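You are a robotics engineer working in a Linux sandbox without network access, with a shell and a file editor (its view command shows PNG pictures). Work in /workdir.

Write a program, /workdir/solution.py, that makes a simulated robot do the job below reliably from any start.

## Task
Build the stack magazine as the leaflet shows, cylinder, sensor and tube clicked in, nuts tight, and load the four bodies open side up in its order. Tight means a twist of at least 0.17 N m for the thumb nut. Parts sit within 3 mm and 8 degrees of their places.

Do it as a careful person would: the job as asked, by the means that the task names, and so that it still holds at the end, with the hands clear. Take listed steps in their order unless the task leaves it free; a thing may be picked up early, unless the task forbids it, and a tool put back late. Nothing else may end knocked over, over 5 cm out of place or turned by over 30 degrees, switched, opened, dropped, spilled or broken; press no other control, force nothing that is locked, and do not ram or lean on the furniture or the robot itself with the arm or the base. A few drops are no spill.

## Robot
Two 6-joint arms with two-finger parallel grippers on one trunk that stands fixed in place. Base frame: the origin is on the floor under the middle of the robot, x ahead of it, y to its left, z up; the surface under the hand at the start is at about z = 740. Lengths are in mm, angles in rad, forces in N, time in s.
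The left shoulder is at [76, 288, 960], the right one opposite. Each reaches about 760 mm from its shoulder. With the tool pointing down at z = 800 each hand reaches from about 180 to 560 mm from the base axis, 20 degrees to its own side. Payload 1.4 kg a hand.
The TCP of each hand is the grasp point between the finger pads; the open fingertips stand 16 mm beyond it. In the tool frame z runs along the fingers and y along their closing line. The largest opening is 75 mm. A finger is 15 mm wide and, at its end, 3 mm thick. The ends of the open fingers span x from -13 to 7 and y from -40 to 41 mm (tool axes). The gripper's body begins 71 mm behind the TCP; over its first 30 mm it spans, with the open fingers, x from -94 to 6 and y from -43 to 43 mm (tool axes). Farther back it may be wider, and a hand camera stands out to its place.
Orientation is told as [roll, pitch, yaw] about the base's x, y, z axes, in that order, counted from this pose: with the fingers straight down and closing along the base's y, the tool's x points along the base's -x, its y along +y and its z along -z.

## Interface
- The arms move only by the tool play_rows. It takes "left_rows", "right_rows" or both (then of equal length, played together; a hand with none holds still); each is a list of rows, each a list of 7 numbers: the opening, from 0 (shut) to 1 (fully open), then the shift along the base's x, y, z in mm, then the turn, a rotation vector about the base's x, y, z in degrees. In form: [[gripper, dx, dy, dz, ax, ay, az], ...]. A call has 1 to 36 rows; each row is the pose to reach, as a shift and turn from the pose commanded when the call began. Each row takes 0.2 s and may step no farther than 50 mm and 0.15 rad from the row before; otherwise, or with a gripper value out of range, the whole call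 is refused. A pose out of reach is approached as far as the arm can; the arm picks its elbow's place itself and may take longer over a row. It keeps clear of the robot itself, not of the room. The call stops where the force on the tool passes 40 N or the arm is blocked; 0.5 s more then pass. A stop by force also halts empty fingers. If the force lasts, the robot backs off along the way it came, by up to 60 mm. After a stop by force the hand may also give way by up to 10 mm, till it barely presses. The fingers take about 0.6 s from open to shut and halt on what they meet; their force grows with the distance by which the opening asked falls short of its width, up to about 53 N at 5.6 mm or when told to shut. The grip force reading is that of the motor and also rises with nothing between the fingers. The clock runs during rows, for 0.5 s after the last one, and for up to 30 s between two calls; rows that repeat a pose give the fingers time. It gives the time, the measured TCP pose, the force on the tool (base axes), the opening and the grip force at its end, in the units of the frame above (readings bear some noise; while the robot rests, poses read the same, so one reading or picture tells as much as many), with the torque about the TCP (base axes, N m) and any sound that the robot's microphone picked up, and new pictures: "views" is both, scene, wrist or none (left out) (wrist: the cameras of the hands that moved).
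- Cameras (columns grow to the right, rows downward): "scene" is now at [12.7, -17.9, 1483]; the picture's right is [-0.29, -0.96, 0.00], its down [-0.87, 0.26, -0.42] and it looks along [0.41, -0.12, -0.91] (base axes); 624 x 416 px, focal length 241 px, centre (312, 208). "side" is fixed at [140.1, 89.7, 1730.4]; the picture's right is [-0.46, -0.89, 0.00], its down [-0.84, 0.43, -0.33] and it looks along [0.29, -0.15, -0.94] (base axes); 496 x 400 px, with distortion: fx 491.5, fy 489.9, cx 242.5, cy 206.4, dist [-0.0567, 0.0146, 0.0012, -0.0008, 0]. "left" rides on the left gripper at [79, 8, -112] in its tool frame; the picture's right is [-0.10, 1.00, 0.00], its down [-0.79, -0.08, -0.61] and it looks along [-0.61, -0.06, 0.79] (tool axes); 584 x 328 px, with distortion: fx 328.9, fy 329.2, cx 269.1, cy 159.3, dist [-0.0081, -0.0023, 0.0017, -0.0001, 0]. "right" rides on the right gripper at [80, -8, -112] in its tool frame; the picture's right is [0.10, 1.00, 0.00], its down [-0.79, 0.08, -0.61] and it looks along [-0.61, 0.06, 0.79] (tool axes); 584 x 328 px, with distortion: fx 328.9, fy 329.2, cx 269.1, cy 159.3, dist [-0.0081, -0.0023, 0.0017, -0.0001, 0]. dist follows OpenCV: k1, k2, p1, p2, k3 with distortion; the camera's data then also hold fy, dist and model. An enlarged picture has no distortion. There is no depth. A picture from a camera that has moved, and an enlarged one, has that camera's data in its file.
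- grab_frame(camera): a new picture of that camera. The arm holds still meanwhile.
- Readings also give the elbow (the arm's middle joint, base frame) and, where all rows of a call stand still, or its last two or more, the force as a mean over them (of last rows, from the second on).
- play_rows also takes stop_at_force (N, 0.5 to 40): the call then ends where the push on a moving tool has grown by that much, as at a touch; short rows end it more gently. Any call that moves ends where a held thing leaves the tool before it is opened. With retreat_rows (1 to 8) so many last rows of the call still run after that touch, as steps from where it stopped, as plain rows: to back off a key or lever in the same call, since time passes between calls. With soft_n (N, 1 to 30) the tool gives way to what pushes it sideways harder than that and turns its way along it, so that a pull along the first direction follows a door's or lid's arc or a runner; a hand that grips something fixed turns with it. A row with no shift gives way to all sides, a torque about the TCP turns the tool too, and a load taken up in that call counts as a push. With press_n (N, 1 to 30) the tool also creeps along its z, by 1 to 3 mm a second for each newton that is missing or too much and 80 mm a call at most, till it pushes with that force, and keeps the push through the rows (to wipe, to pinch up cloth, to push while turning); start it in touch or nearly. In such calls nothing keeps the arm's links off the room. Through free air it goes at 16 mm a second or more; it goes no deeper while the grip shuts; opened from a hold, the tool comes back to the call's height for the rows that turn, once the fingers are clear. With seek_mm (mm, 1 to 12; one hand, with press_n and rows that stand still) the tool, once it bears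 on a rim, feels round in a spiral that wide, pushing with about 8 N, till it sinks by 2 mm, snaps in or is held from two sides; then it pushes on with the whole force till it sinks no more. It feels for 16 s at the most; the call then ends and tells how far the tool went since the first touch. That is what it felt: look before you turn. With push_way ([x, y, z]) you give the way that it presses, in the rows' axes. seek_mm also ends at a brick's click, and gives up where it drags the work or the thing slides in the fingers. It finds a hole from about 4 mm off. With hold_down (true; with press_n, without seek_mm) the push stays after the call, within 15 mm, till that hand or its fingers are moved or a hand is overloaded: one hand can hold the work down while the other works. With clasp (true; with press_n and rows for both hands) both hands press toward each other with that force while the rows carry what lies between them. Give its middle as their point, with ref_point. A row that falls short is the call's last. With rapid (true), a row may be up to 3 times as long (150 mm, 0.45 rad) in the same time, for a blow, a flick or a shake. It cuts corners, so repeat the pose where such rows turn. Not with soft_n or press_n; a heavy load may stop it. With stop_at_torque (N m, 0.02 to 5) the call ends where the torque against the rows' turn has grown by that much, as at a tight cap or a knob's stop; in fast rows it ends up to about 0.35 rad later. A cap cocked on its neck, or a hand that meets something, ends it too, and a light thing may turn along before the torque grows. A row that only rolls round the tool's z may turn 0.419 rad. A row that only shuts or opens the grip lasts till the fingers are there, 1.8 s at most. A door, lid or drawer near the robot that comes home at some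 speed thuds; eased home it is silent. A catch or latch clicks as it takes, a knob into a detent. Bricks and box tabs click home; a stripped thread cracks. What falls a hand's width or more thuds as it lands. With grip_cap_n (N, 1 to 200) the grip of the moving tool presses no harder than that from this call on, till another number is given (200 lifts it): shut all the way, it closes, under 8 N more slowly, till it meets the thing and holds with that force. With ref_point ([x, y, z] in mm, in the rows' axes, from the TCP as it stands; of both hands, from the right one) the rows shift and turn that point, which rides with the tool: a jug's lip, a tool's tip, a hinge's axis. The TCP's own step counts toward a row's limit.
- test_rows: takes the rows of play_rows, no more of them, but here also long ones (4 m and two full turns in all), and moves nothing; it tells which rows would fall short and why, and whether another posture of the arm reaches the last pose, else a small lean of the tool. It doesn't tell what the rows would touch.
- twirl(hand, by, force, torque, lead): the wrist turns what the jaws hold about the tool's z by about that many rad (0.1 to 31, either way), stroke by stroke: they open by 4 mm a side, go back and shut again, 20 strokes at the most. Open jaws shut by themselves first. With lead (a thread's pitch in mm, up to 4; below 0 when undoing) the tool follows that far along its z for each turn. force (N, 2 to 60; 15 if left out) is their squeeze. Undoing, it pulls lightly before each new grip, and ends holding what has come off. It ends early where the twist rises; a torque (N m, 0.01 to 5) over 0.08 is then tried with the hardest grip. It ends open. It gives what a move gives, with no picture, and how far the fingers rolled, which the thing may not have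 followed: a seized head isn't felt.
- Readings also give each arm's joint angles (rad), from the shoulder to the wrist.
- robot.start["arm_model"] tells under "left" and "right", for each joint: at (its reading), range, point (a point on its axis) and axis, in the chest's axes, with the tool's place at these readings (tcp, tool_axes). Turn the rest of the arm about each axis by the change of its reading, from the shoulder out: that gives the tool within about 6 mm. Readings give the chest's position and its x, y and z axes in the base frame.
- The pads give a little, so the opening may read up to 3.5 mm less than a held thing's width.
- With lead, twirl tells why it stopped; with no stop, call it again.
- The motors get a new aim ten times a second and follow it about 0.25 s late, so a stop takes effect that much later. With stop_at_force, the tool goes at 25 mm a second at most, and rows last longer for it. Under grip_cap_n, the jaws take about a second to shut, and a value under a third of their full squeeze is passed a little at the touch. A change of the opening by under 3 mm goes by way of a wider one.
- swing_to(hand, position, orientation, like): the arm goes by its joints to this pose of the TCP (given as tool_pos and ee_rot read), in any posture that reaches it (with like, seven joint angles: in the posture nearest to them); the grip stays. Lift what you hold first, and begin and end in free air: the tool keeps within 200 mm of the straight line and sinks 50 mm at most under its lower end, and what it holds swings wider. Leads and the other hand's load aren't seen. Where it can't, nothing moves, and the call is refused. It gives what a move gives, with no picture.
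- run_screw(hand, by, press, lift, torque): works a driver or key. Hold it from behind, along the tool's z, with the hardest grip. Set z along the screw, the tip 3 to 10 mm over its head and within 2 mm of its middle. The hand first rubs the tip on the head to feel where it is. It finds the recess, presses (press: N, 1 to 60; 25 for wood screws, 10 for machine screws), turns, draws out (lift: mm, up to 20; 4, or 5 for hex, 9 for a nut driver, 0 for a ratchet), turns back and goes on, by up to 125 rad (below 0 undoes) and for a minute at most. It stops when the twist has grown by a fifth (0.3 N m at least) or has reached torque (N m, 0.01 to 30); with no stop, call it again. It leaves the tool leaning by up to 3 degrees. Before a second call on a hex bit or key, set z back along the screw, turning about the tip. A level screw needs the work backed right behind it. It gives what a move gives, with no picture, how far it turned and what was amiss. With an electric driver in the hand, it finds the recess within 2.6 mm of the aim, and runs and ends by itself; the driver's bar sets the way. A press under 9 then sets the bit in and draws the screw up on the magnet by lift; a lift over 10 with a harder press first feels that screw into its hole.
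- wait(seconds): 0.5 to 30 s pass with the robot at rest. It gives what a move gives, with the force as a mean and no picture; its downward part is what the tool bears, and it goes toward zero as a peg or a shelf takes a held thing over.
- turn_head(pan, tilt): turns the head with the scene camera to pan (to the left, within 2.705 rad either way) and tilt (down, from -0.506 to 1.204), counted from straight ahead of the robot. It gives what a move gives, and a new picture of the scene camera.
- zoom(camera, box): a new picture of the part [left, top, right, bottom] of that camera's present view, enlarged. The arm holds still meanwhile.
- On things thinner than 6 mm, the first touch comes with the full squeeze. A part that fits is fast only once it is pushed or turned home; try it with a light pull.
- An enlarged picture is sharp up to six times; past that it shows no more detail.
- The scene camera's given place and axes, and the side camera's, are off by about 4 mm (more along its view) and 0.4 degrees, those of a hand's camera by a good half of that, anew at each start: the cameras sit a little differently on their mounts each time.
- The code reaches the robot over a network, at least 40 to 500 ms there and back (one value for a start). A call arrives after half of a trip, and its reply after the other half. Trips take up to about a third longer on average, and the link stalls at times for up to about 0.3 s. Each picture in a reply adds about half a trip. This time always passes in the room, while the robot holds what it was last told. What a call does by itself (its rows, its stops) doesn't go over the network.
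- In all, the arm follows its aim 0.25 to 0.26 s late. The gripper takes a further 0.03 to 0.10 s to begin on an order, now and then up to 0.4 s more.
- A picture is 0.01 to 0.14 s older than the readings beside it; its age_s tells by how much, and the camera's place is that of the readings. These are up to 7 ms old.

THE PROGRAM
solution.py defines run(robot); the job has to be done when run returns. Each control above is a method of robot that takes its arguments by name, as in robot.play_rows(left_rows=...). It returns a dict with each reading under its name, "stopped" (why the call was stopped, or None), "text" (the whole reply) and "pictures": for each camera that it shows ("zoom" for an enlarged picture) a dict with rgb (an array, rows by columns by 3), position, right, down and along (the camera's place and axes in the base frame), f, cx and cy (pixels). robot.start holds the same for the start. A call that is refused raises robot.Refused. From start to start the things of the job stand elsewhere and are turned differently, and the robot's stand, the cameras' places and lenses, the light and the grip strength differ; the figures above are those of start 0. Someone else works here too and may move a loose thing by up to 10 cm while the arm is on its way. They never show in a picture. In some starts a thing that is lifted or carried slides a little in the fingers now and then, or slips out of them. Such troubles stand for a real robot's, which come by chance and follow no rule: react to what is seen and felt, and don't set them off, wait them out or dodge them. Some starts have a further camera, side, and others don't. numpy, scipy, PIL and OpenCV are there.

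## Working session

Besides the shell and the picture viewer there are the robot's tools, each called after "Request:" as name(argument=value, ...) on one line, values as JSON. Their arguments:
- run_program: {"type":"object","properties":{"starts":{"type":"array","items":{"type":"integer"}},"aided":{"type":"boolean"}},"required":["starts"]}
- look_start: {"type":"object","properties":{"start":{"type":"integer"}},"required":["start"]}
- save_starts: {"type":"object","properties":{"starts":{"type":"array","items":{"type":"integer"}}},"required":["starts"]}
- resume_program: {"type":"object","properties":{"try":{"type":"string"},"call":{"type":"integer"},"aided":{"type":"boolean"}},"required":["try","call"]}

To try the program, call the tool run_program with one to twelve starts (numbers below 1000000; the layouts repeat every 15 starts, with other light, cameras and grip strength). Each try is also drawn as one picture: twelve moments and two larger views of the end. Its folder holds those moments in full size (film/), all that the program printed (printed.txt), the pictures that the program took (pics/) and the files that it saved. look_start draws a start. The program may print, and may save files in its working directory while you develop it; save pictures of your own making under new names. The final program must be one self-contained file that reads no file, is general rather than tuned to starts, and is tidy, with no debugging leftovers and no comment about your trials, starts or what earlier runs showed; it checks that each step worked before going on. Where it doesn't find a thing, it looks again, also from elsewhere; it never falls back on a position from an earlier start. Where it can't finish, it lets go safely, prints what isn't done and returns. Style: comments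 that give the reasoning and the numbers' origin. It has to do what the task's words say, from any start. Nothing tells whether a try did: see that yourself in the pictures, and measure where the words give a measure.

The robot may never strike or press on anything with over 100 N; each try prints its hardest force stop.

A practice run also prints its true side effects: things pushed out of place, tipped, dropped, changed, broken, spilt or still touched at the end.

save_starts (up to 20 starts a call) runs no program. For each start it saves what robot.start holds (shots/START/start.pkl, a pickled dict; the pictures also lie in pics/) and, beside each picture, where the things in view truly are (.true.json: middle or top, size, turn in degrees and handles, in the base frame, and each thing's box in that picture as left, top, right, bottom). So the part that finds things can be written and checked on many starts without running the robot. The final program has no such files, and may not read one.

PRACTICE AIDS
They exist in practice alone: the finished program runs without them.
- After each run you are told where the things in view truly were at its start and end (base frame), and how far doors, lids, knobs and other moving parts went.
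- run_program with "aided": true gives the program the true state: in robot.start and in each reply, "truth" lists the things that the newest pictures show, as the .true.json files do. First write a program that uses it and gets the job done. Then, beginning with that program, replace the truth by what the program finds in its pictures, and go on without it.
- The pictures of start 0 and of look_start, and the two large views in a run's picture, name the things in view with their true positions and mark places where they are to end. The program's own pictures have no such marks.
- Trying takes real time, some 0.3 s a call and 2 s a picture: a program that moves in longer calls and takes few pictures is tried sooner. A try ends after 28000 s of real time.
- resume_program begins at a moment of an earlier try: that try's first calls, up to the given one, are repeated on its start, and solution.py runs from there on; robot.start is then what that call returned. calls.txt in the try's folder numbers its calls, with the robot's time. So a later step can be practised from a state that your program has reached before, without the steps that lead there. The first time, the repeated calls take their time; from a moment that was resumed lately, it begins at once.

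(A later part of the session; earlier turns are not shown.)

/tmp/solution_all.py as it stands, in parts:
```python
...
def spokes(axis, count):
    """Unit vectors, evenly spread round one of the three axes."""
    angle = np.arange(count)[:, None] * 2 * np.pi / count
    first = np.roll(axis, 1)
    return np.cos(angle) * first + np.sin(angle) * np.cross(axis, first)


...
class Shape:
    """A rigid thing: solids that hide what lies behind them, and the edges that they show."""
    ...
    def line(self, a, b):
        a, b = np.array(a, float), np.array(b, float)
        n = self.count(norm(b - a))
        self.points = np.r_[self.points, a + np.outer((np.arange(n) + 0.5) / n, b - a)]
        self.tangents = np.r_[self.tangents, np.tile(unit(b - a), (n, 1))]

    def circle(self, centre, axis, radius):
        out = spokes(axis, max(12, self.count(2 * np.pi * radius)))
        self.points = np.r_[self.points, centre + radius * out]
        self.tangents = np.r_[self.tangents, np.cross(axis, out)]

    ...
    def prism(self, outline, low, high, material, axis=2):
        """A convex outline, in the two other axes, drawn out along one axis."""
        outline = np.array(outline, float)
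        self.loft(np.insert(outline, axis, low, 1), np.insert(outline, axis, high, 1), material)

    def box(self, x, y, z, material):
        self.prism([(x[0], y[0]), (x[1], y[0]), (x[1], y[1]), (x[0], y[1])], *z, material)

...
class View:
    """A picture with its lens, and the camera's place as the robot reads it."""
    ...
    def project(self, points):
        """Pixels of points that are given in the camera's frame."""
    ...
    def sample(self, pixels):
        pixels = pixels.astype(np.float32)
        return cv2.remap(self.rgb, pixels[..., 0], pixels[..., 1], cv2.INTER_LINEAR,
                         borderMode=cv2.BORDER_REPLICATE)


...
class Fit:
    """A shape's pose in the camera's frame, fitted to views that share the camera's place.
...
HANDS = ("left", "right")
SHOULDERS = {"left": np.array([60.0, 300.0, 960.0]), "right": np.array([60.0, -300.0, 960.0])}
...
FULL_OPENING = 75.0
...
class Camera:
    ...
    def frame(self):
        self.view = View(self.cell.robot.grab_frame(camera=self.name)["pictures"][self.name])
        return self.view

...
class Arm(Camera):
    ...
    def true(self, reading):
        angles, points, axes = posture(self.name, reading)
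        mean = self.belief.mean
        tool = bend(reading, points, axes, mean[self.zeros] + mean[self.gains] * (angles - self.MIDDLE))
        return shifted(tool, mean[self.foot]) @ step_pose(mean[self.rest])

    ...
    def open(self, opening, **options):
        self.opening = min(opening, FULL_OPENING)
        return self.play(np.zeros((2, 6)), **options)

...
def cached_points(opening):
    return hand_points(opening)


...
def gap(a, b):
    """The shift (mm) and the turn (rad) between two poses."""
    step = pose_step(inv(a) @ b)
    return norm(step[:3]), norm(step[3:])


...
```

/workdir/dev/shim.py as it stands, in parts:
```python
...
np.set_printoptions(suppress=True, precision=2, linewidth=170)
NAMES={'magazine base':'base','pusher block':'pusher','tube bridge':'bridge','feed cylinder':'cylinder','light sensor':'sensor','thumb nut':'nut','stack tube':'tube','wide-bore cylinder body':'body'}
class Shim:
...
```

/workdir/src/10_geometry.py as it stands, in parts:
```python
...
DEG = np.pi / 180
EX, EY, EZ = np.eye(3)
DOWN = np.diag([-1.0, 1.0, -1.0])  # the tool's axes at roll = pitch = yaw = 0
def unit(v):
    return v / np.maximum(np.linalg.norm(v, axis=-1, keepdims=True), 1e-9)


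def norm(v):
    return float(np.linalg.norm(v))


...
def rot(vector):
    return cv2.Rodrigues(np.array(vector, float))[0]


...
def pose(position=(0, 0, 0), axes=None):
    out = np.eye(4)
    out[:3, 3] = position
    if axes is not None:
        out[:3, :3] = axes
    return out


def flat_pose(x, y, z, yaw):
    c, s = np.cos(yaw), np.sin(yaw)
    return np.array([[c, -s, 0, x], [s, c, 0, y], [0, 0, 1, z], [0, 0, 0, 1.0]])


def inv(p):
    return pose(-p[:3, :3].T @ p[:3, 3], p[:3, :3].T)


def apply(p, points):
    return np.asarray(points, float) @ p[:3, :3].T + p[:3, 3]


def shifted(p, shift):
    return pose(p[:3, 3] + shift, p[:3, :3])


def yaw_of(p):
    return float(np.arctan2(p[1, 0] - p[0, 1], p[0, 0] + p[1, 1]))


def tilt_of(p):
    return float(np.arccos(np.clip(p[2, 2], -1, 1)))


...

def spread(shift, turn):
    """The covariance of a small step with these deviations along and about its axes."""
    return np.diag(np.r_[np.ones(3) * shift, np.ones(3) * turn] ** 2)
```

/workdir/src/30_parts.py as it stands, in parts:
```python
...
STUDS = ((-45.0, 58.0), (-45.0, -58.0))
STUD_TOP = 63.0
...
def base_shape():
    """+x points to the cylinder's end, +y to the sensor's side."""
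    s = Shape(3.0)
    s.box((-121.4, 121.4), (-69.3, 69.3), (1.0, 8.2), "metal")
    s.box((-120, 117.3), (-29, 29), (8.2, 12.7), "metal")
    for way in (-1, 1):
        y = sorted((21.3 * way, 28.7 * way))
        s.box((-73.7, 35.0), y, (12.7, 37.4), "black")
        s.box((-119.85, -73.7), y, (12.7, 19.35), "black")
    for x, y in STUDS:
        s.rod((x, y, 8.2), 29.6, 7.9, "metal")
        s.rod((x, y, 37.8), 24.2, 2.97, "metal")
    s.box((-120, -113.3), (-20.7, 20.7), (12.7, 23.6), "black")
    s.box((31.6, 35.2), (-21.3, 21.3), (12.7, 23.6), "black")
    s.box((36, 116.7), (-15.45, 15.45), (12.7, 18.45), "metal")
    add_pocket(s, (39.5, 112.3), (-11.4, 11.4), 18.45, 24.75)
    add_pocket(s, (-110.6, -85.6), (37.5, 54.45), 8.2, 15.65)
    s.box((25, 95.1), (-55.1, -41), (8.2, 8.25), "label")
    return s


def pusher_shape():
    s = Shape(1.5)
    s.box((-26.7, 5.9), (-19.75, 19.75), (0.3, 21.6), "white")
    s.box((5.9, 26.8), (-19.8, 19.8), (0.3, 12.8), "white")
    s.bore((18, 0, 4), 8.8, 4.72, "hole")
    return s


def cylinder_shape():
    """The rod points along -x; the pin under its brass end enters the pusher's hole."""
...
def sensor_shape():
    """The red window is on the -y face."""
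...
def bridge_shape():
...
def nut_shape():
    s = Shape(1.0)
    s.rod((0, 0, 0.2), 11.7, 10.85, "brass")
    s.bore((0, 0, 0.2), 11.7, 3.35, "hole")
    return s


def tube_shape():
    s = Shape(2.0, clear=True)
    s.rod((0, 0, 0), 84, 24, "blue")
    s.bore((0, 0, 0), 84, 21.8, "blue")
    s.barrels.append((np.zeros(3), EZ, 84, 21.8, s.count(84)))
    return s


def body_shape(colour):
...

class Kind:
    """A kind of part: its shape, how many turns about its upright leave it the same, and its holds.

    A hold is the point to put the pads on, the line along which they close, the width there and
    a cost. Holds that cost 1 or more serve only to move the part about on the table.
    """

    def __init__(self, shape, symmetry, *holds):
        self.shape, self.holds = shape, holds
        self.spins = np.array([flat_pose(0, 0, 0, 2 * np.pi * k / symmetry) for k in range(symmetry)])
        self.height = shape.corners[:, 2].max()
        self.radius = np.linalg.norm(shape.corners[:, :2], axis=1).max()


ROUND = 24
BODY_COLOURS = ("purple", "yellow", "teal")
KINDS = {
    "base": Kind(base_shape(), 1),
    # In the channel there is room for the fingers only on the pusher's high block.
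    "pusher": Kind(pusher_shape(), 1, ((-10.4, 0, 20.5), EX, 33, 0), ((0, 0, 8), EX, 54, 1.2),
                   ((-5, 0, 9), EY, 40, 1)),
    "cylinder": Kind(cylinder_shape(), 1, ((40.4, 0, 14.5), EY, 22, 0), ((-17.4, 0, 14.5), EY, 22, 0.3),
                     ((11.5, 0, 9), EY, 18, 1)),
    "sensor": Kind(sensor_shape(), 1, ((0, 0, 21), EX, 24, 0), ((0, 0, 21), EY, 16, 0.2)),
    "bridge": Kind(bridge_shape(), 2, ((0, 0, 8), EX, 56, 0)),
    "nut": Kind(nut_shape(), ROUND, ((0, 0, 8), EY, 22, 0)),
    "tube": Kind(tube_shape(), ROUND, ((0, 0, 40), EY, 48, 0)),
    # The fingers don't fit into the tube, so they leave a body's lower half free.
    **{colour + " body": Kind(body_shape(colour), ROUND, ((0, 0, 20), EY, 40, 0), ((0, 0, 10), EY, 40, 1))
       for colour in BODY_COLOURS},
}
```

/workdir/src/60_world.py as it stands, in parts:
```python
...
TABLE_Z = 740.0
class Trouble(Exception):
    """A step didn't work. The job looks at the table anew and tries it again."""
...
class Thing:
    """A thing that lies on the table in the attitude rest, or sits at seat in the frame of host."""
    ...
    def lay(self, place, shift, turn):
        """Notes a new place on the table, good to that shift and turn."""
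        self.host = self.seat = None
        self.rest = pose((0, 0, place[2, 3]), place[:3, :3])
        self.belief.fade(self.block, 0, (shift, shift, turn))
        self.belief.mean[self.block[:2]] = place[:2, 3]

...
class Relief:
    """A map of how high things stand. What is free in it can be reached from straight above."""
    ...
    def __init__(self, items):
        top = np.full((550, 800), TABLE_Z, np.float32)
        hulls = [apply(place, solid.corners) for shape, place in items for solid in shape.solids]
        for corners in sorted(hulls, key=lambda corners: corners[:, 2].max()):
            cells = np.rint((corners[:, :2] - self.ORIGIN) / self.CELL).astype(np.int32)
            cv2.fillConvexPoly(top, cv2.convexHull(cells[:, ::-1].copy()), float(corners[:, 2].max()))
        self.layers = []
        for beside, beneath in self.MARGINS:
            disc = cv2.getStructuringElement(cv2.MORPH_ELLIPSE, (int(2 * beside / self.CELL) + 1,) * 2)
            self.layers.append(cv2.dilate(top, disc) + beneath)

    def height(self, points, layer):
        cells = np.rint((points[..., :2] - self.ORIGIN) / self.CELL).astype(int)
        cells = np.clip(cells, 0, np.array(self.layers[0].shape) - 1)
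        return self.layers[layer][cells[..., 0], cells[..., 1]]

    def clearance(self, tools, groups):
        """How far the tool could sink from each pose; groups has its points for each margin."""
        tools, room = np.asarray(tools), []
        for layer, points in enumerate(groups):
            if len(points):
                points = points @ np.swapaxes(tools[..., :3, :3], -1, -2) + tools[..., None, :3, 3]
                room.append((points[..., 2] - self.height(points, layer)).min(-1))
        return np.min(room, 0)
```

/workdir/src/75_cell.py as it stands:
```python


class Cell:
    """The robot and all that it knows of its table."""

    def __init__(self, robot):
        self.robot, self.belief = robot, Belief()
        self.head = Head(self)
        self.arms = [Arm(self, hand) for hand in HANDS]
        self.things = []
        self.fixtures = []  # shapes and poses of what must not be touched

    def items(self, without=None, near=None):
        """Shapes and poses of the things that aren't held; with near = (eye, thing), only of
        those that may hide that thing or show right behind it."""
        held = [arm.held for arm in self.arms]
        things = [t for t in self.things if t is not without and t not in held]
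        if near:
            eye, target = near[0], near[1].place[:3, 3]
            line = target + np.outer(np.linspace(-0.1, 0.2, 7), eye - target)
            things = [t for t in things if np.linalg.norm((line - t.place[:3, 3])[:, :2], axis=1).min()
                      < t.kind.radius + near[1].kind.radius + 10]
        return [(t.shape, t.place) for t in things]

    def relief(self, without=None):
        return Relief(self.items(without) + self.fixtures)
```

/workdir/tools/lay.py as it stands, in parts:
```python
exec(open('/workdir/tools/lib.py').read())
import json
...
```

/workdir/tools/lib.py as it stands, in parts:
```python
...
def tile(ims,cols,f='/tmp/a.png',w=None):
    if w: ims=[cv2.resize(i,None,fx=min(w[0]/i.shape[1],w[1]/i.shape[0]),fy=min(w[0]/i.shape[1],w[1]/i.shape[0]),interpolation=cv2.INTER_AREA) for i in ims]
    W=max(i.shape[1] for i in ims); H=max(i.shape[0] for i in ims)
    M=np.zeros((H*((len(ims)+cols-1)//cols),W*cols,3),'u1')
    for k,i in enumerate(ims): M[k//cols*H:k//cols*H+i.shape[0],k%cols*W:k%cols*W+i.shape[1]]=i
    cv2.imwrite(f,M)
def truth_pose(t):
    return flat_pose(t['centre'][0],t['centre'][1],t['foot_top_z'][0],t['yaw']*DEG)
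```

View /tmp/a.png

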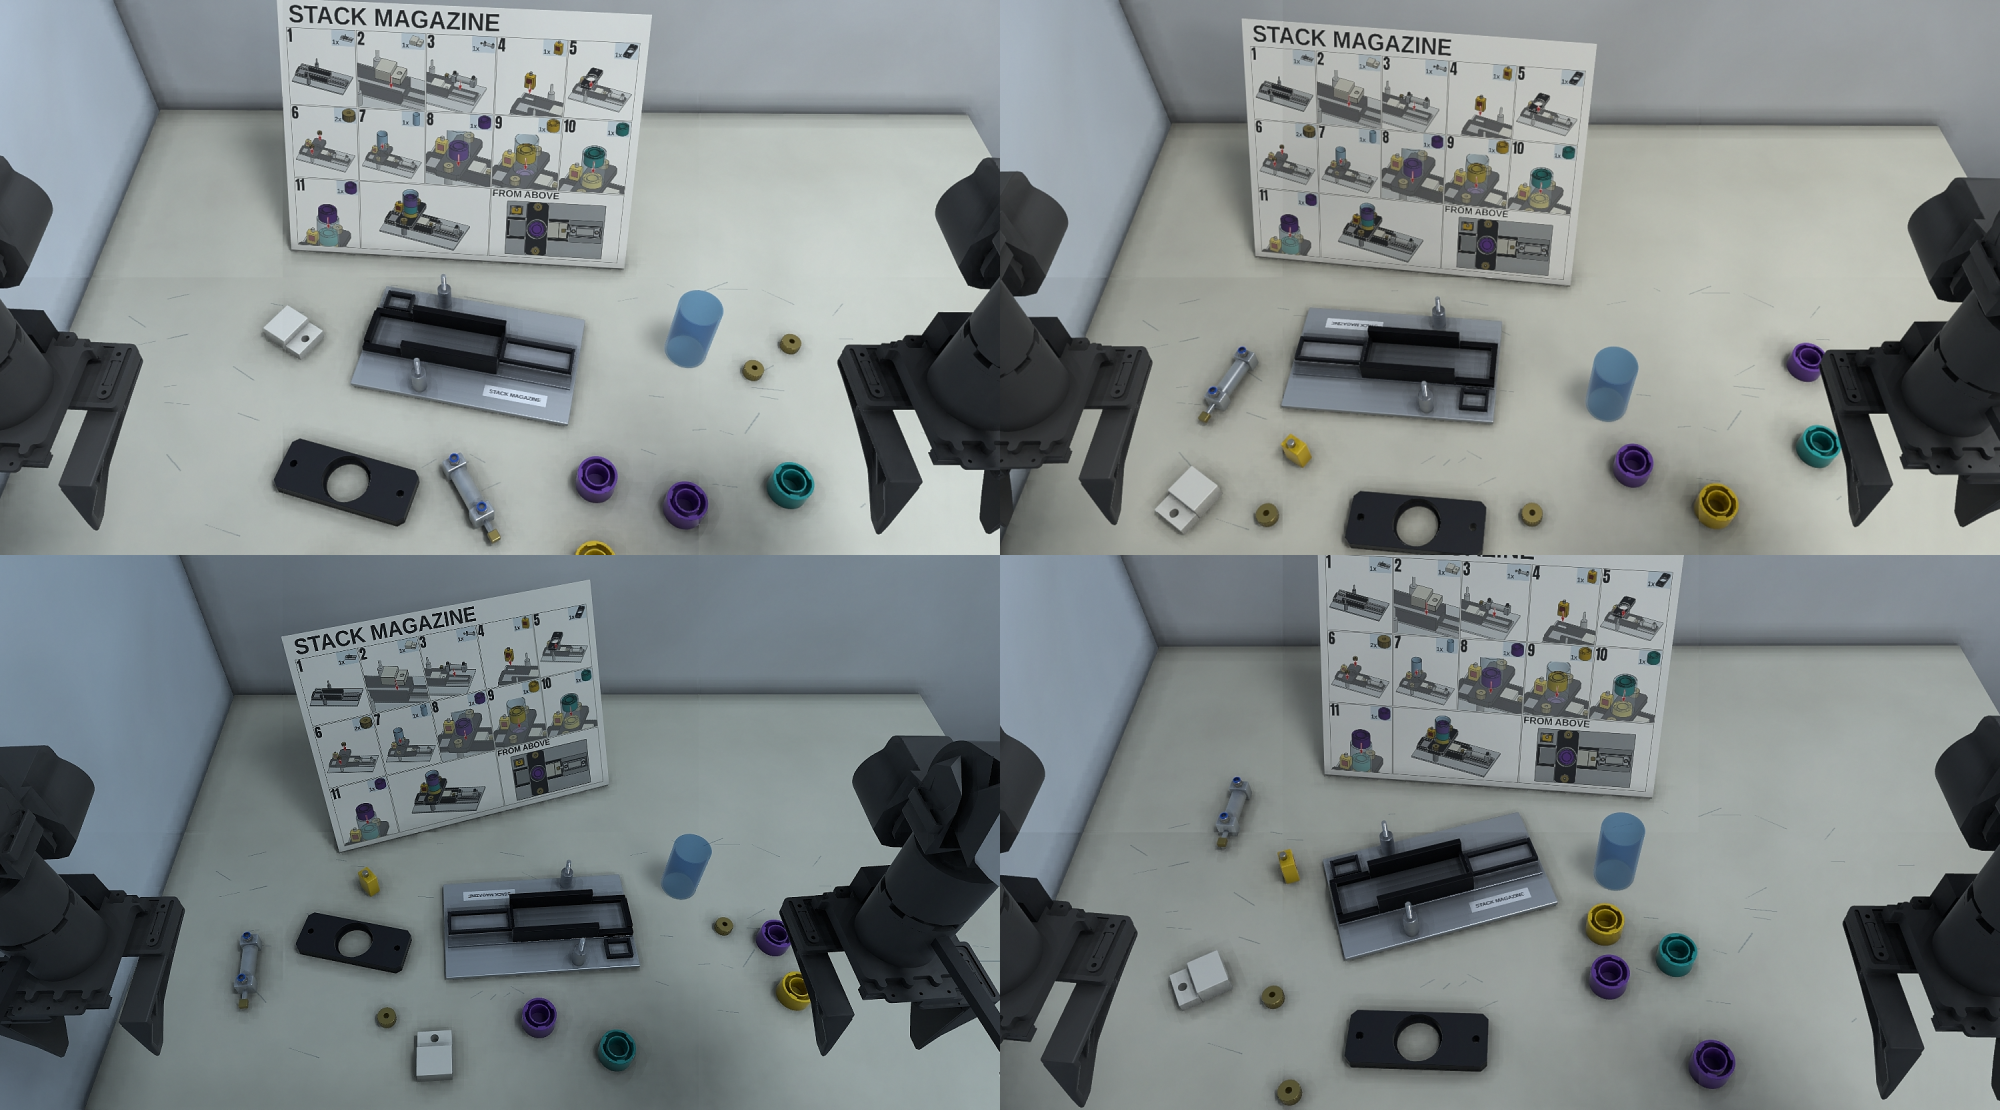

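```bash
cd /workdir
python3 - <<'E'
p='/workdir/src/30_parts.py'; s=open(p).read()
s=s[:s.index('class Kind:')]+'''class Kind:
    """A kind of part: its shape, how many turns about its upright leave it the same, and its holds.

    A hold is the point to put the pads on, the line along which they close, the width there and
    a cost. Holds that cost 1 or more serve only to move the part about on the table.
    """

    def __init__(self, shape, symmetry, *holds):
        self.shape, self.holds = shape, holds
        self.spins = np.array([flat_pose(0, 0, 0, 2 * np.pi * k / symmetry) for k in range(symmetry)])
        self.height = shape.corners[:, 2].max()
        self.radius = np.linalg.norm(shape.corners[:, :2], axis=1).max()


ROUND = 18  # round parts are planned for in steps of 20 degrees
BODY_COLOURS = ("purple", "yellow", "teal")
KINDS = {
    # The posts under the studs are the base's only handles that a hand can lean away from.
    "base": Kind(base_shape(), 1, *(((*stud, 24), axis, 16, 0) for stud in STUDS for axis in spokes(EZ, 24)[:12])),
    # In the channel there is room for the fingers only on the pusher's high block.
    "pusher": Kind(pusher_shape(), 1, ((-10.4, 0, 20.5), EX, 33, 0), ((0, 0, 8), EX, 54, 1.2),
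                   ((-5, 0, 9), EY, 40, 1)),
    "cylinder": Kind(cylinder_shape(), 1, ((40.4, 0, 14.5), EY, 22, 0), ((-17.4, 0, 14.5), EY, 22, 0.3),
                     ((11.5, 0, 9), EY, 18, 1), ((-17.5, 0, 28), EX, 9, 4), ((40.5, 0, 28), EX, 9, 4)),
    "sensor": Kind(sensor_shape(), 1, ((0, 0, 21), EX, 24, 0), ((0, 0, 21), EY, 16, 0.2)),
    "bridge": Kind(bridge_shape(), 2, ((0, 0, 8), EX, 56, 0)),
    "nut": Kind(nut_shape(), ROUND, ((0, 0, 8), EY, 22, 0)),
    "tube": Kind(tube_shape(), ROUND, ((0, 0, 40), EY, 48, 0)),
    # The fingers don't fit into the tube, so they leave a body's lower half free.
    **{colour + " body": Kind(body_shape(colour), ROUND, ((0, 0, 20), EY, 40, 0), ((0, 0, 10), EY, 40, 1))
       for colour in BODY_COLOURS},
}


class Seat:
    """Where a part belongs in the base's frame.

    It meets its guides depth mm higher up, and goes in if it lies within play mm there. The hand
    may lean by so many degrees while it brings it.
    """

    def __init__(self, name, position, depth, play, lean):
        self.name, self.pose, self.depth, self.play, self.lean = name, pose(position), depth, play, lean * DEG
        self.holds = [hold for hold in KINDS[name].holds if hold[3] < 1]
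        self.part = None  # the thing that has been brought here


def seats_for(colours):
    """The leaflet's steps 2 to 11, with bodies of these colours."""
    return [Seat("pusher", (3.5, 0, 12.5), 25, 0.8, 35), Seat("cylinder", (64.4, 0, 18.45), 6.5, 0.5, 25),
            Seat("sensor", (-98.1, 46, 8.2), 7.5, 0.5, 25), Seat("bridge", (-45, 0, 38), 25, 0.5, 30),
            *(Seat("nut", (*stud, 60), 3, 0.5, 0) for stud in STUDS), Seat("tube", (-45, 0, 43), 9, 0.5, 25),
            *(Seat(colour + " body", (-45, 0, 117), 10, 0.8, 35) for colour in colours)]
'''
open(p,'w').write(s)

p='/workdir/src/60_world.py'; s=open(p).read()
s=s.replace('''        self.layers = []
''','''        self.top, self.layers = top, []
''').replace('''    def height(self, points, layer):
        cells = np.rint((points[..., :2] - self.ORIGIN) / self.CELL).astype(int)
        cells = np.clip(cells, 0, np.array(self.layers[0].shape) - 1)
        return self.layers[layer][cells[..., 0], cells[..., 1]]
''','''    def look_up(self, layer, points):
        cells = np.rint((points[..., :2] - self.ORIGIN) / self.CELL).astype(int)
        cells = np.clip(cells, 0, np.array(layer.shape) - 1)
        return layer[cells[..., 0], cells[..., 1]]

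    def distance(self, points):
        """How far each point lies beside the nearest thing."""
        return self.look_up(ndimage.distance_transform_edt(self.top <= TABLE_Z), points) * self.CELL
''').replace('''        for layer, points in enumerate(groups):
            if len(points):
                points = points @ np.swapaxes(tools[..., :3, :3], -1, -2) + tools[..., None, :3, 3]
                room.append((points[..., 2] - self.height(points, layer)).min(-1))''','''        for layer, points in zip(self.layers, groups):
            if len(points):
                points = apply(tools, points)
                room.append((points[..., 2] - self.look_up(layer, points)).min(-1))''').replace("tools, room = np.asarray(tools), []","room = []")
open(p,'w').write(s)

p='/workdir/src/10_geometry.py'; s=open(p).read()
s=s.replace('''def apply(p, points):
    return np.asarray(points, float) @ p[:3, :3].T + p[:3, 3]
''','''def apply(p, points):
    """The points as one pose, or each of many poses, places them."""
    p = np.asarray(p)
    shift = p[:3, 3] if p.ndim == 2 else p[..., None, :3, 3]
    return np.asarray(points, float) @ np.swapaxes(p[..., :3, :3], -1, -2) + shift
''')
s=s.replace('''def spread(shift''','''def outline_of(points):
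    """The convex outline of points, seen from above."""
    return cv2.convexHull(np.float32(points[:, :2]))[:, 0]


def spread(shift''')
open(p,'w').write(s)

p='/workdir/src/75_cell.py'; s=open(p).read()
s=s.replace('''        self.things = []
        self.fixtures = []  # shapes and poses of what must not be touched
''','''        self.things, self.seats = [], []
        self.base = self.table_front = None
        self.fixtures = []  # shapes and poses of what must not be touched

    def loose(self, name=None):
        """The parts (of that name) that are still to be fitted."""
        return [t for t in self.things if t is not self.base and not t.host and name in (None, t.name)]
''')
open(p,'w').write(s)
E
cat > src/80_plan.py <<'E'


# ---------------------------------------------------------------------------
# Planning: which hand takes a part, how, and by way of which spot on the table.
# ---------------------------------------------------------------------------

PAD = np.array([-1.0, 0.0, 10.0])  # the point of the pads that takes hold, 6 mm from their end
ROOM_TO_TAKE, ROOM_TO_LEAVE = 14.0, 8.0  # how much wider than the part the fingers stand
LEAST_SLACK = 0.05  # rad
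STOP_COST = 3.0  # setting a part down on the way counts as much as leaning by 40 degrees twice


class Grips:
    """Ways to hold a part: the tool's poses in the part's frame, each with a width and a cost.

    The hand may lean about its closing line, which is what gives it the reach for far things, and
    take hold a little higher to clear what is beneath. up is the upward direction in the part's
    frame where it is taken; where it is left upright, the hand leans by lean at most.
    """

    def __init__(self, holds, up=EZ, lean=55 * DEG, rises=(0, 1.5, 3, 4.5)):
        tools, widths, costs = [], [], []
        for (point, axis, width, cost), way, angle in itertools.product(holds, (1, -1), range(-55, 56, 5)):
            y = way * axis
            z = rot(angle * DEG * y) @ -EZ
            if abs(angle) * DEG > lean or up @ z > -np.cos(56 * DEG) or abs(up @ y) > 0.2:
                continue
            axes = np.c_[np.cross(y, z), y, z]
            for rise in rises:
                tools.append(pose(point + rise * unit(up + EZ) - axes @ PAD, axes))
                widths.append(width)
                costs.append(cost + rise / 10)
        self.tools, self.widths, self.costs = np.reshape(tools, (-1, 4, 4)), np.array(widths), np.array(costs)

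    def rate(self, arm, places, hover, relief=None, room=0.0):
        """The cost of each grip at each of the part's places: infinite if out of reach or blocked."""
        tools = np.asarray(places)[..., None, :, :] @ self.tools
        slack = np.minimum(arm.slack(tools), arm.slack(pose(hover * EZ) @ tools) + 0.02)
        lean = np.arccos(np.clip(-tools[..., 2, 2], -1, 1))
        costs = np.where(slack > LEAST_SLACK, (lean / (35 * DEG)) ** 2 + 0.06 / np.maximum(slack, 0.01), np.inf)
        for width in set(self.widths) if relief else ():
            chosen = np.isfinite(costs) & (self.widths == width)
            if chosen.any():
                clear = relief.clearance(tools[chosen], cached_points(min(width + room, FULL_OPENING))) >= 0
                costs[chosen] += np.where(clear, 0, np.inf)
        return costs


class Move:
    """One hand takes a thing with the tool at hold (in the thing's frame) and leaves it at goal."""

    def __init__(self, arm, thing, hold, width, goal, cost):
        self.arm, self.thing, self.hold, self.width, self.goal, self.cost = arm, thing, hold, width, goal, cost


def alike(thing):
    """The poses that a thing may be said to have, all with the same side up."""
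    places = thing.place @ thing.kind.spins
    return places[np.linalg.norm(places[:, 2, :3] - places[0, 2, :3], axis=1) < 0.1]


def plan_move(cell, thing, goal, seat=None):
    """The best move of a thing to goal, which is that seat's place or one on the table; or None."""
    here, there = alike(thing), goal @ thing.kind.spins
    up = here[0, 2, :3]
    grips = Grips(seat.holds, up, seat.lean) if seat else Grips(thing.kind.holds, up)
    reliefs = cell.relief(), cell.relief(without=thing)
    best = None
    for arm in cell.arms if len(grips.tools) else ():
        take = grips.rate(arm, here, 35, reliefs[0], ROOM_TO_TAKE)
        leave = grips.rate(arm, there, 15 + (seat.depth if seat else 5), reliefs[1], ROOM_TO_LEAVE)
        costs = take.min(0) + leave.min(0) + grips.costs
        k = costs.argmin()
        if costs[k] < (best.cost if best else np.inf):
            spin = inv(thing.place) @ here[take[:, k].argmin()]
            best = Move(arm, thing, spin @ grips.tools[k], grips.widths[k],
                        there[leave[:, k].argmin()] @ inv(spin), costs[k])
    return best


def free_places(cell, thing, lane):
    """Upright poses on the table, by spot and turn, and how much room each leaves round the thing."""
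    spots = itertools.product(np.arange(cell.table_front + 25, 570, 25), range(-420, 400, 30))
    places = np.array([flat_pose(x, y, TABLE_Z, 0) for x, y in spots])[:, None] @ KINDS["nut"].spins
    rim = apply(places, thing.shape.corners[::3].tolist() + [(0, 0, 0)])
    room = Relief(cell.items(without=thing) + cell.fixtures + lane).distance(rim).min(-1)
    room[rim[..., 0].min(-1) < cell.table_front + 15] = 0
    return places[room.max(1) > 20], room[room.max(1) > 20]


def plan_stop(cell, thing, goal, seat, lane=()):
    """The best move of a thing to a free spot, from where it is to go on to goal; or None."""
    places, room = free_places(cell, thing, list(lane))
    here = alike(thing)
    first = Grips(thing.kind.holds, here[0, 2, :3], rises=(3,))
    second = Grips(seat.holds, EZ, seat.lean, rises=(0,))
    legs = np.full((2, *room.shape), np.inf)
    for arm in cell.arms if len(first.tools) else ():
        take = first.rate(arm, here, 35, cell.relief(), ROOM_TO_TAKE).min(0) + first.costs
        leave = second.rate(arm, goal @ thing.kind.spins, seat.depth + 15).min(0) + second.costs
        for leg, grips, end in zip(legs, (first, second), (take, leave)):
            if np.isfinite(end).any():
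                np.minimum(leg, (grips.rate(arm, places, 35) + end).min(-1), out=leg)
    # Turns that leave the thing the same needn't be the same for both legs.
    legs = legs.reshape(2, len(places), len(thing.kind.spins), -1).min(2)
    places, room = places[:, :legs.shape[2]], room[:, :legs.shape[2]]
    # Where one stop won't do, the thing comes nearer to the ground that both hands share.
    nearer = 4 * STOP_COST + np.linalg.norm(places[..., :2, 3] - (cell.table_front, 0), axis=-1) / 50
    costs = legs[0] + np.minimum(legs[1], nearer) + np.where(room > 20, (35 / np.maximum(room, 1)) ** 2, np.inf)
    for k in np.argsort(costs, axis=None)[:12]:
        move = np.isfinite(costs.flat[k]) and plan_move(cell, thing, places.reshape(-1, 4, 4)[k])
        if move:
            move.cost = costs.flat[k] + STOP_COST
            return move
    return None


def plan_step(cell, seat):
    """The next move toward filling a seat, and whether it ends there."""
    goal, things = cell.base.place @ seat.pose, cell.loose(seat.name)
    direct = min(filter(None, (plan_move(cell, t, goal, seat) for t in things)), key=lambda m: m.cost, default=None)
    if direct and direct.cost < STOP_COST + 1.5:
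        return direct, True
    moves = [direct] + [plan_stop(cell, thing, goal, seat) for thing in things]
    if not any(moves):
        raise Trouble(f"no hand can get at the {seat.name}")
    move = min(filter(None, moves), key=lambda m: m.cost)
    return move, move is direct


def nut_slack(cell, places):
    """How well the studs can be reached from straight above, with the base at each of these places."""
    rolls = KINDS["nut"].spins @ pose(axes=DOWN)
    slack = [[arm.slack(places[:, None] @ pose((*stud, STUD_TOP + 20)) @ rolls) for arm in cell.arms] for stud in STUDS]
    return np.sort(slack)[..., -10].max(1).min(0)  # over more than half a turn of the hand


def lane_of(move):
    """The ground that the base and the hand's low parts sweep in a drag, as a flat shape."""
    hand = apply(move.hold, np.vstack(cached_points(30)))
    points = np.r_[move.thing.shape.corners, hand[hand[:, 2] < 60]]
    lane = Shape(1000)
    lane.prism(outline_of(apply([move.thing.place, move.goal], points).reshape(-1, 3)), 0, 1, "table")
    return lane, pose(TABLE_Z * EZ)


def in_lane(cell, lane):
    relief = Relief([lane])
    return [t for t in cell.loose() if relief.distance(apply(t.place, t.shape.corners)).min() < 18]


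def plan_drag(cell):
    """The drag that brings the base to where the whole job takes the least effort."""
    base = cell.base
    spots = itertools.product(np.arange(cell.table_front + 70, 500, 12), range(-300, 301, 15))
    places = np.array([flat_pose(x, y, TABLE_Z, yaw_of(base.place)) for x, y in spots])
    corners = apply(places, base.shape.corners)
    places = places[(corners[..., 0].min(1) > cell.table_front + 4) & (nut_slack(cell, places) > 0.12)
                    & (Relief(cell.fixtures).distance(corners).min(1) > 60)]
    efforts = {}  # for each part: its cost as it lies now, and by way of a stop
    for seat in cell.seats:
        grips = Grips(seat.holds, EZ, seat.lean, rises=(0,))
        goals = (places @ seat.pose)[:, None] @ KINDS[seat.name].spins
        leave = np.array([grips.rate(arm, goals, seat.depth + 15).min(1) + grips.costs for arm in cell.arms])
        for thing in [t for t in cell.loose(seat.name) if t not in efforts][:1]:
            take = np.array([grips.rate(arm, alike(thing), 35).min(0) for arm in cell.arms])
            stop = leave.min((0, 2)) + STOP_COST + 1
            efforts[thing] = np.minimum((take[:, None] + leave).min((0, 2)), stop), stop
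    grips, relief, moves = Grips(base.kind.holds, rises=(0,)), Relief([(base.shape, base.place)] + cell.fixtures), []
    for arm in cell.arms:
        costs = grips.rate(arm, base.place, 35, relief, ROOM_TO_TAKE) + grips.rate(arm, places, 35)
        for k in np.flatnonzero(np.isfinite(costs.min(1))):
            move = Move(arm, base, grips.tools[costs[k].argmin()], 16, places[k], costs[k].min())
            aside = in_lane(cell, lane_of(move))
            move.cost += gap(base.place, move.goal)[0] / 100 + sum(e[t in aside][k] for t, e in efforts.items())
            moves += [move] if np.isfinite(move.cost) else []
    if not moves:
        raise Trouble("there is no way to bring the base within reach")
    return min(moves, key=lambda m: m.cost)
E
cat > tools/simplan.py <<'E'
exec(open('/workdir/tools/lib.py').read())
import json,time,traceback
NAMES={'magazine base':'base','pusher block':'pusher','tube bridge':'bridge','feed cylinder':'cylinder','light sensor':'sensor','thumb nut':'nut','stack tube':'tube','wide-bore cylinder body':'body'}
FRONT=json.load(open('/workdir/tools/front.json')) if os.path.exists('/workdir/tools/front.json') else {}
class R: pass
def make(s):
    r=R(); r.start=pickle.load(open(f'/workdir/shots/{s}/start.pkl','rb')); cell=Cell(r); th={}
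    for f in glob.glob(f'/workdir/shots/{s}/pics/*.true.json'):
        for t in json.load(open(f))['things']: th[(t['name'],tuple(t['centre']))]=t
    cols=['purple','yellow','teal','purple']; cell.seats=seats_for(cols); leaf=None
    for t in th.values():
        if t['name'] in NAMES:
            n=NAMES[t['name']]
            if n=='body': n=cols.pop(0)+' body'
            cell.things.append(Thing(cell.belief,n,truth_pose(t)))
            if n=='base': cell.base=cell.things[-1]
        else: leaf=truth_pose(t)
    front,left=FRONT[str(s)]
    if leaf is None: leaf=flat_pose(front+490,30,740,-np.pi/2)
    sh=Shape(50)
    for k in range(8): sh.box((-215,215),(-100+k*150/8,100),(0,265*(k+1)/8),'white')
    cell.fixtures.append((sh,leaf))
    sh=Shape(500); sh.box((0,1100),(left,800),(0,900),'white'); cell.fixtures.append((sh,pose((0,0,740))))
    cell.table_front=front
    return cell
def picture(cell,tag,lane=None):
    im=np.full((330,480,3),255,'u1'); k=0.42
    P=lambda p:(int(240-p[1]*k),int(330-(p[0]-170)*k))
    for h in HANDS: cv2.circle(im,P(SHOULDERS[h]),int(486*k),(200,200,200),1)
    cv2.line(im,P((cell.table_front,500)),P((cell.table_front,-500)),(0,0,255))
    for sh,pl in cell.items()+cell.fixtures+([lane] if lane else []):
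        cv2.polylines(im,[np.array([P(q) for q in outline_of(apply(pl,sh.corners))])],True,(0,0,0),1)
    cv2.putText(im,tag,(5,15),0,0.5,(0,0,0)); return im
def d(m): return f"{m.thing.name[:6]}:{m.arm.name[0]}{tilt_of(m.goal@m.hold@pose(axes=DOWN))/DEG:.0f}({m.cost:.1f})"
def sim(cell,tag,ims):
    out=[]; t0=time.time()
    try:
        mv=plan_drag(cell); lane=lane_of(mv); out.append(f'drag {d(mv)} to {mv.goal[:2,3]} [{time.time()-t0:.0f}s]')
        for t in in_lane(cell,lane):
            seat=[s for s in cell.seats if s.name==t.name][0]
            m=plan_stop(cell,t,mv.goal@seat.pose,seat,[lane])
            if not m: out.append('NOSPOT '+t.name); continue
            t.lay(m.goal,1,1); out.append('aside '+d(m))
        cell.base.lay(mv.goal,1,1); ims.append(picture(cell,tag,lane))
        for seat in cell.seats:
            for k in range(4):
                m,end=plan_step(cell,seat)
                if end:
                    m.thing.host,m.thing.seat=cell.base,inv(cell.base.place)@m.goal; out.append(d(m))
                    if 'body' in seat.name: m.thing.seat=pose((-45,0,13))
                    if 'nut' in seat.name: m.thing.seat=shifted(seat.pose,-8*EZ)
                    break
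                m.thing.lay(m.goal,1,1); out.append('STOP '+d(m))
            else: out.append('FAIL '+seat.name)
    except Trouble as e: out.append('TROUBLE '+str(e))
    print(tag,' | '.join(out),f'[{time.time()-t0:.0f}s]',flush=True)
if __name__=='__main__':
    ims=[]
    for s in map(int,sys.argv[2:]): sim(make(s),str(s),ims)
    tile(ims,4,sys.argv[1])
E
export OMP_NUM_THREADS=1; python3 - <<'E'
exec(open('/workdir/tools/lib.py').read())
import json
out={};ims=[]
for s in range(15):
    st=pickle.load(open(f'shots/{s}/start.pkl','rb')); v=View(st['pictures']['scene'])
    X,Y=np.meshgrid(np.arange(1100,150,-2.),np.arange(650,-750,-2.),indexing='ij')
    o=v.sample(v.project(apply(inv(v.pose),np.stack([X,Y,0*X+740],-1))))
    g=o.mean(2); prof=np.median(g[:,250:420],axis=1); dd=ndimage.gaussian_filter1d(prof,1.5,order=1); r=np.arange(len(dd)); i=np.argmin(np.where(X[:,0]<400,dd,0))
    c=np.log(o[...,2]+3)-np.log(o[...,0]+3); pc=np.median(c[60:330],axis=0); dc=ndimage.gaussian_filter1d(pc,2,order=1); j=np.argmin(np.where((Y[0]>400)&(Y[0]<540),dc,0))
    out[s]=(X[i,0],Y[0,j]); im=o.astype('u1')[...,::-1].copy(); cv2.line(im,(0,int(i)),(700,int(i)),(0,0,255)); cv2.line(im,(int(j),0),(int(j),500),(0,0,255)); ims.append(im)
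print(out); json.dump(out,open('tools/front.json','w')); tile(ims,5,w=(380,260))
E
```

```text
{0: (np.float64(242.0), np.float64(500.0)), 1: (np.float64(240.0), np.float64(508.0)), 2: (np.float64(242.0), np.float64(444.0)), 3: (np.float64(290.0), np.float64(444.0)), 4: (np.float64(340.0), np.float64(494.0)), 5: (np.float64(238.0), np.float64(434.0)), 6: (np.float64(194.0), np.float64(446.0)), 7: (np.float64(186.0), np.float64(436.0)), 8: (np.float64(238.0), np.float64(436.0)), 9: (np.float64(346.0), np.float64(496.0)), 10: (np.float64(240.0), np.float64(490.0)), 11: (np.float64(192.0), np.float64(500.0)), 12: (np.float64(238.0), np.float64(452.0)), 13: (np.float64(184.0), np.float64(484.0)), 14: (np.float64(188.0), np.float64(402.0))}
```

View /tmp/a.png

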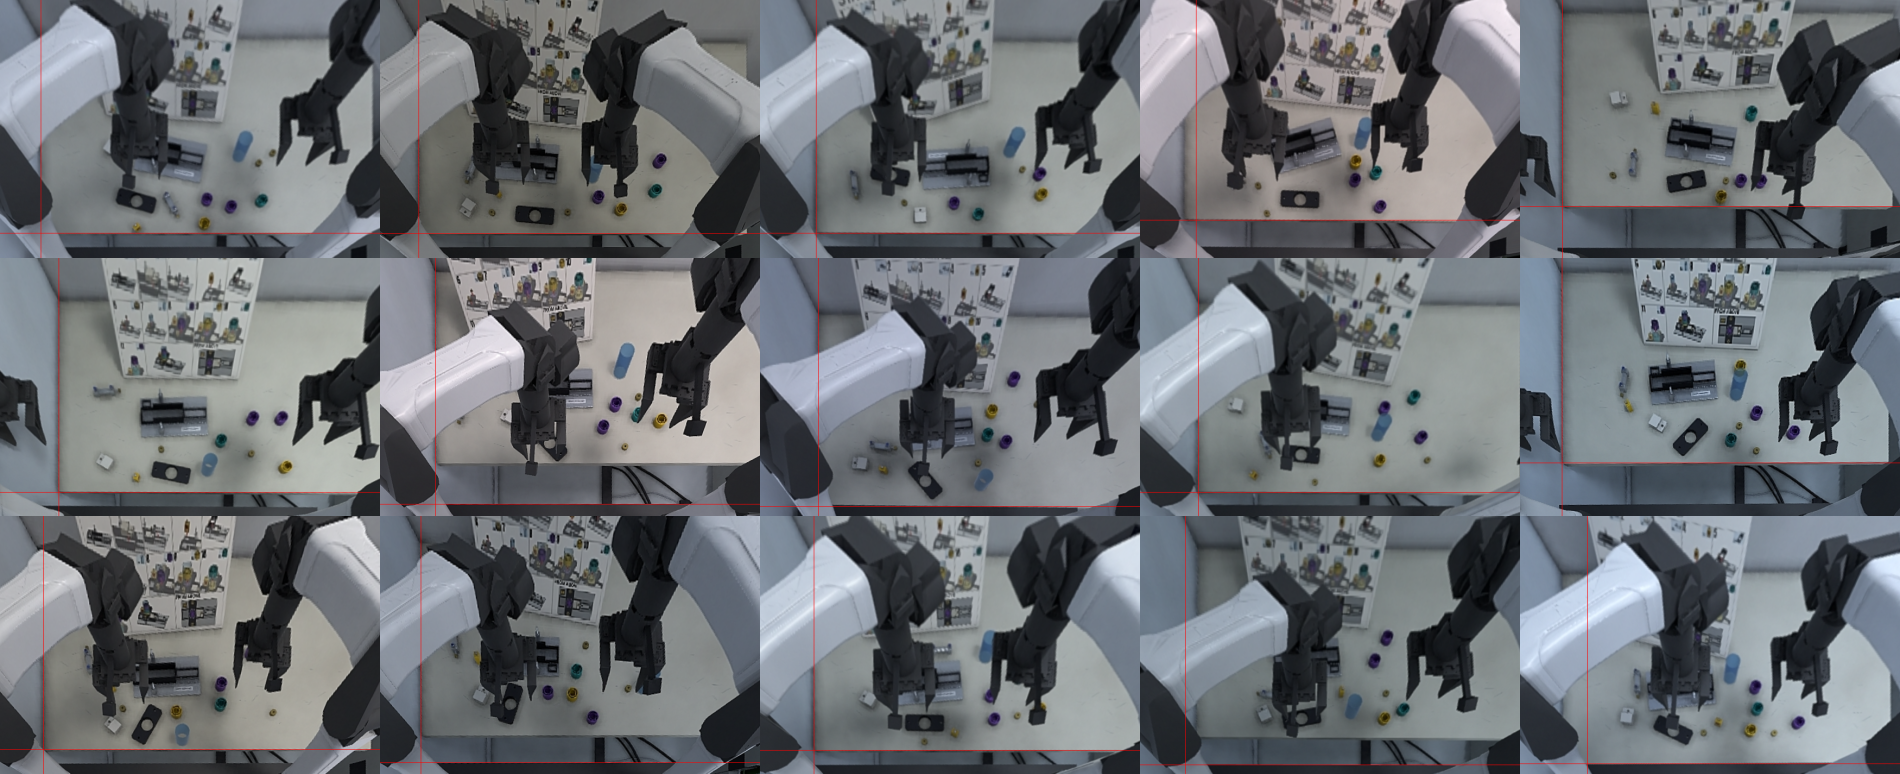

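```bash
cd /workdir && export OMP_NUM_THREADS=1 && python3 - <<'E'
import json
f=json.load(open('tools/front.json'))
for k,v in {'6':345,'7':240,'11':290,'13':290,'14':240}.items(): f[k][0]=v
f['14'][1]=450
json.dump(f,open('tools/front.json','w'))
E
(python3 tools/simplan.py /tmp/a.png 0 1 2 3 4 5 6 7 > /tmp/p1.txt 2>&1 &  python3 tools/simplan.py /tmp/b.png 8 9 10 11 12 13 14 > /tmp/p2.txt 2>&1; wait); cat /tmp/p1.txt /tmp/p2.txt
```

```text
0 drag base:l0(17.3) to [372.  45.] [68s] | aside bridge:l0(3.7) | aside purple:l0(4.1) | aside cylind:r0(4.0) | pusher:l5(0.5) | cylind:r0(0.2) | sensor:l0(0.2) | bridge:l0(0.2) | nut:r0(0.6) | nut:r0(0.3) | tube:r0(0.4) | purple:l0(0.3) | yellow:l0(0.3) | teal b:r10(0.5) | purple:r10(0.5) [73s]
1 drag base:l0(13.5) to [406. 105.] [84s] | aside bridge:l0(4.2) | aside sensor:l0(4.1) | pusher:l0(0.2) | cylind:l0(0.3) | sensor:r5(0.2) | bridge:l0(0.3) | nut:l0(0.2) | nut:l0(0.3) | tube:r0(0.3) | purple:l10(0.7) | yellow:r15(0.7) | teal b:r15(0.7) | purple:r15(0.7) [86s]
2 drag base:r0(17.0) to [432. -60.] [69s] | aside purple:r0(3.9) | pusher:l10(1.0) | STOP cylind:l0(3.9) | cylind:l0(0.2) | STOP sensor:l15(4.1) | sensor:r5(0.2) | bridge:l25(1.8) | nut:r0(0.3) | nut:r0(0.4) | tube:r5(0.3) | purple:r0(0.3) | yellow:r0(0.3) | teal b:r0(0.3) | purple:r0(0.3) [73s]
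3 drag base:l0(13.8) to [396.  45.] [40s] | aside bridge:r0(4.2) | STOP pusher:l5(3.9) | pusher:l10(0.5) | cylind:l25(2.1) | sensor:l5(0.6) | bridge:r10(0.7) | nut:l0(0.2) | nut:l0(0.2) | tube:r5(0.6) | purple:r5(0.6) | yellow:r5(0.6) | teal b:r5(0.6) | purple:r5(0.6) [41s]
4 drag base:l5(31.2) to [434.  75.] [13s] | aside bridge:l10(4.1) | aside yellow:l0(4.5) | aside nut:l5(4.6) | TROUBLE no hand can get at the pusher [14s]
5 drag base:l0(25.0) to [392.  15.] [87s] | aside bridge:l10(4.2) | aside nut:l20(4.0) | aside tube:r0(4.0) | STOP pusher:l0(4.0) | pusher:l0(0.2) | STOP cylind:l30(9.8) | cylind:l0(0.6) | sensor:l0(0.3) | bridge:l0(0.2) | nut:r0(0.5) | STOP nut:l20(4.4) | nut:l0(0.2) | tube:r0(0.3) | purple:r5(0.6) | yellow:r5(0.5) | teal b:r5(0.5) | purple:r5(0.6) [94s]
6 drag base:l20(28.6) to [427.  45.] [21s] | aside pusher:l0(4.0) | aside bridge:l5(4.9) | NOSPOT sensor | pusher:l0(0.3) | cylind:l10(0.8) | sensor:l25(1.7) | bridge:l5(0.5) | STOP nut:r0(5.2) | nut:l0(0.5) | nut:r0(0.4) | STOP tube:r35(6.4) | tube:r5(0.6) | purple:r15(0.9) | yellow:r15(1.0) | teal b:r15(1.0) | purple:r15(1.0) [24s]
7 drag base:l0(16.9) to [334.  30.] [76s] | aside bridge:r0(3.9) | aside cylind:l0(4.0) | STOP pusher:l10(3.8) | pusher:l15(0.9) | cylind:l5(0.3) | sensor:l0(0.2) | bridge:r0(0.3) | nut:r0(0.3) | nut:r0(0.3) | tube:r0(0.2) | purple:r0(0.4) | yellow:r0(0.4) | teal b:r0(0.4) | STOP purple:r40(6.5) | purple:r0(0.4) [82s]
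8 drag base:r15(14.4) to [392.   0.] [72s] | aside bridge:l0(4.0) | STOP pusher:l5(4.3) | pusher:l15(0.9) | cylind:l5(0.6) | sensor:l0(0.3) | bridge:l0(0.2) | nut:l0(0.3) | nut:r0(0.2) | tube:r0(0.3) | purple:r5(0.5) | yellow:r5(0.5) | teal b:r5(0.7) | purple:r5(0.6) [74s]
9 drag base:l20(25.3) to [440.  60.] [17s] | aside pusher:l0(3.9) | aside bridge:l0(4.4) | pusher:l0(0.3) | cylind:l15(1.7) | sensor:l5(0.6) | bridge:l0(0.3) | STOP nut:l30(5.5) | nut:l0(0.2) | nut:r0(0.4) | tube:r20(1.4) | purple:r25(1.5) | yellow:r35(2.7) | teal b:l20(1.0) | purple:r25(1.6) [19s]
10 drag base:l0(20.7) to [418.  15.] [87s] | aside bridge:l0(3.9) | aside yellow:r0(4.2) | STOP pusher:l0(4.0) | pusher:l0(0.3) | STOP cylind:l5(4.4) | cylind:r5(0.4) | sensor:l0(0.3) | bridge:l0(0.2) | nut:l0(0.3) | nut:r0(0.2) | tube:l0(0.2) | purple:r10(0.6) | yellow:r10(0.6) | teal b:r10(0.6) | purple:r10(0.7) [92s]
11 drag base:l0(22.8) to [372. 150.] [51s] | aside pusher:l5(3.8) | aside bridge:l5(4.5) | aside purple:r0(4.3) | pusher:l5(0.4) | cylind:l15(1.7) | sensor:l5(0.3) | bridge:l5(0.5) | nut:r0(0.3) | STOP nut:r25(5.5) | nut:l0(0.2) | tube:r5(0.4) | purple:l0(0.4) | yellow:l0(0.4) | teal b:r10(0.7) | purple:r10(0.6) [54s]
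12 drag base:l0(17.5) to [404.  30.] [75s] | aside bridge:l0(3.9) | STOP pusher:l0(3.9) | pusher:l0(0.3) | STOP cylind:r30(9.6) | cylind:r0(0.3) | sensor:l5(0.8) | bridge:l0(0.2) | nut:l0(0.2) | nut:r0(0.2) | tube:r15(0.8) | purple:r10(0.6) | yellow:r10(0.6) | teal b:r10(0.6) | purple:r10(0.6) [79s]
13 drag base:r10(24.3) to [384. 150.] [47s] | aside pusher:l0(3.8) | aside bridge:l0(4.1) | aside cylind:r25(5.5) | aside nut:r0(4.0) | pusher:l0(0.2) | cylind:l20(1.2) | sensor:r0(0.6) | bridge:l0(0.3) | nut:r0(0.2) | STOP nut:r0(4.3) | nut:l0(0.3) | tube:r5(0.5) | purple:r10(0.8) | yellow:r10(0.7) | teal b:r10(0.7) | purple:r25(1.8) [51s]
14 drag base:l0(13.3) to [406.  90.] [74s] | aside bridge:l5(4.2) | aside cylind:l5(4.1) | pusher:l0(0.2) | cylind:l20(1.1) | sensor:r5(0.5) | bridge:l5(0.5) | nut:l0(0.2) | nut:r0(1.0) | tube:r0(0.4) | purple:r5(0.4) | yellow:r5(0.4) | teal b:r5(0.5) | purple:r5(0.5) [77s]
```

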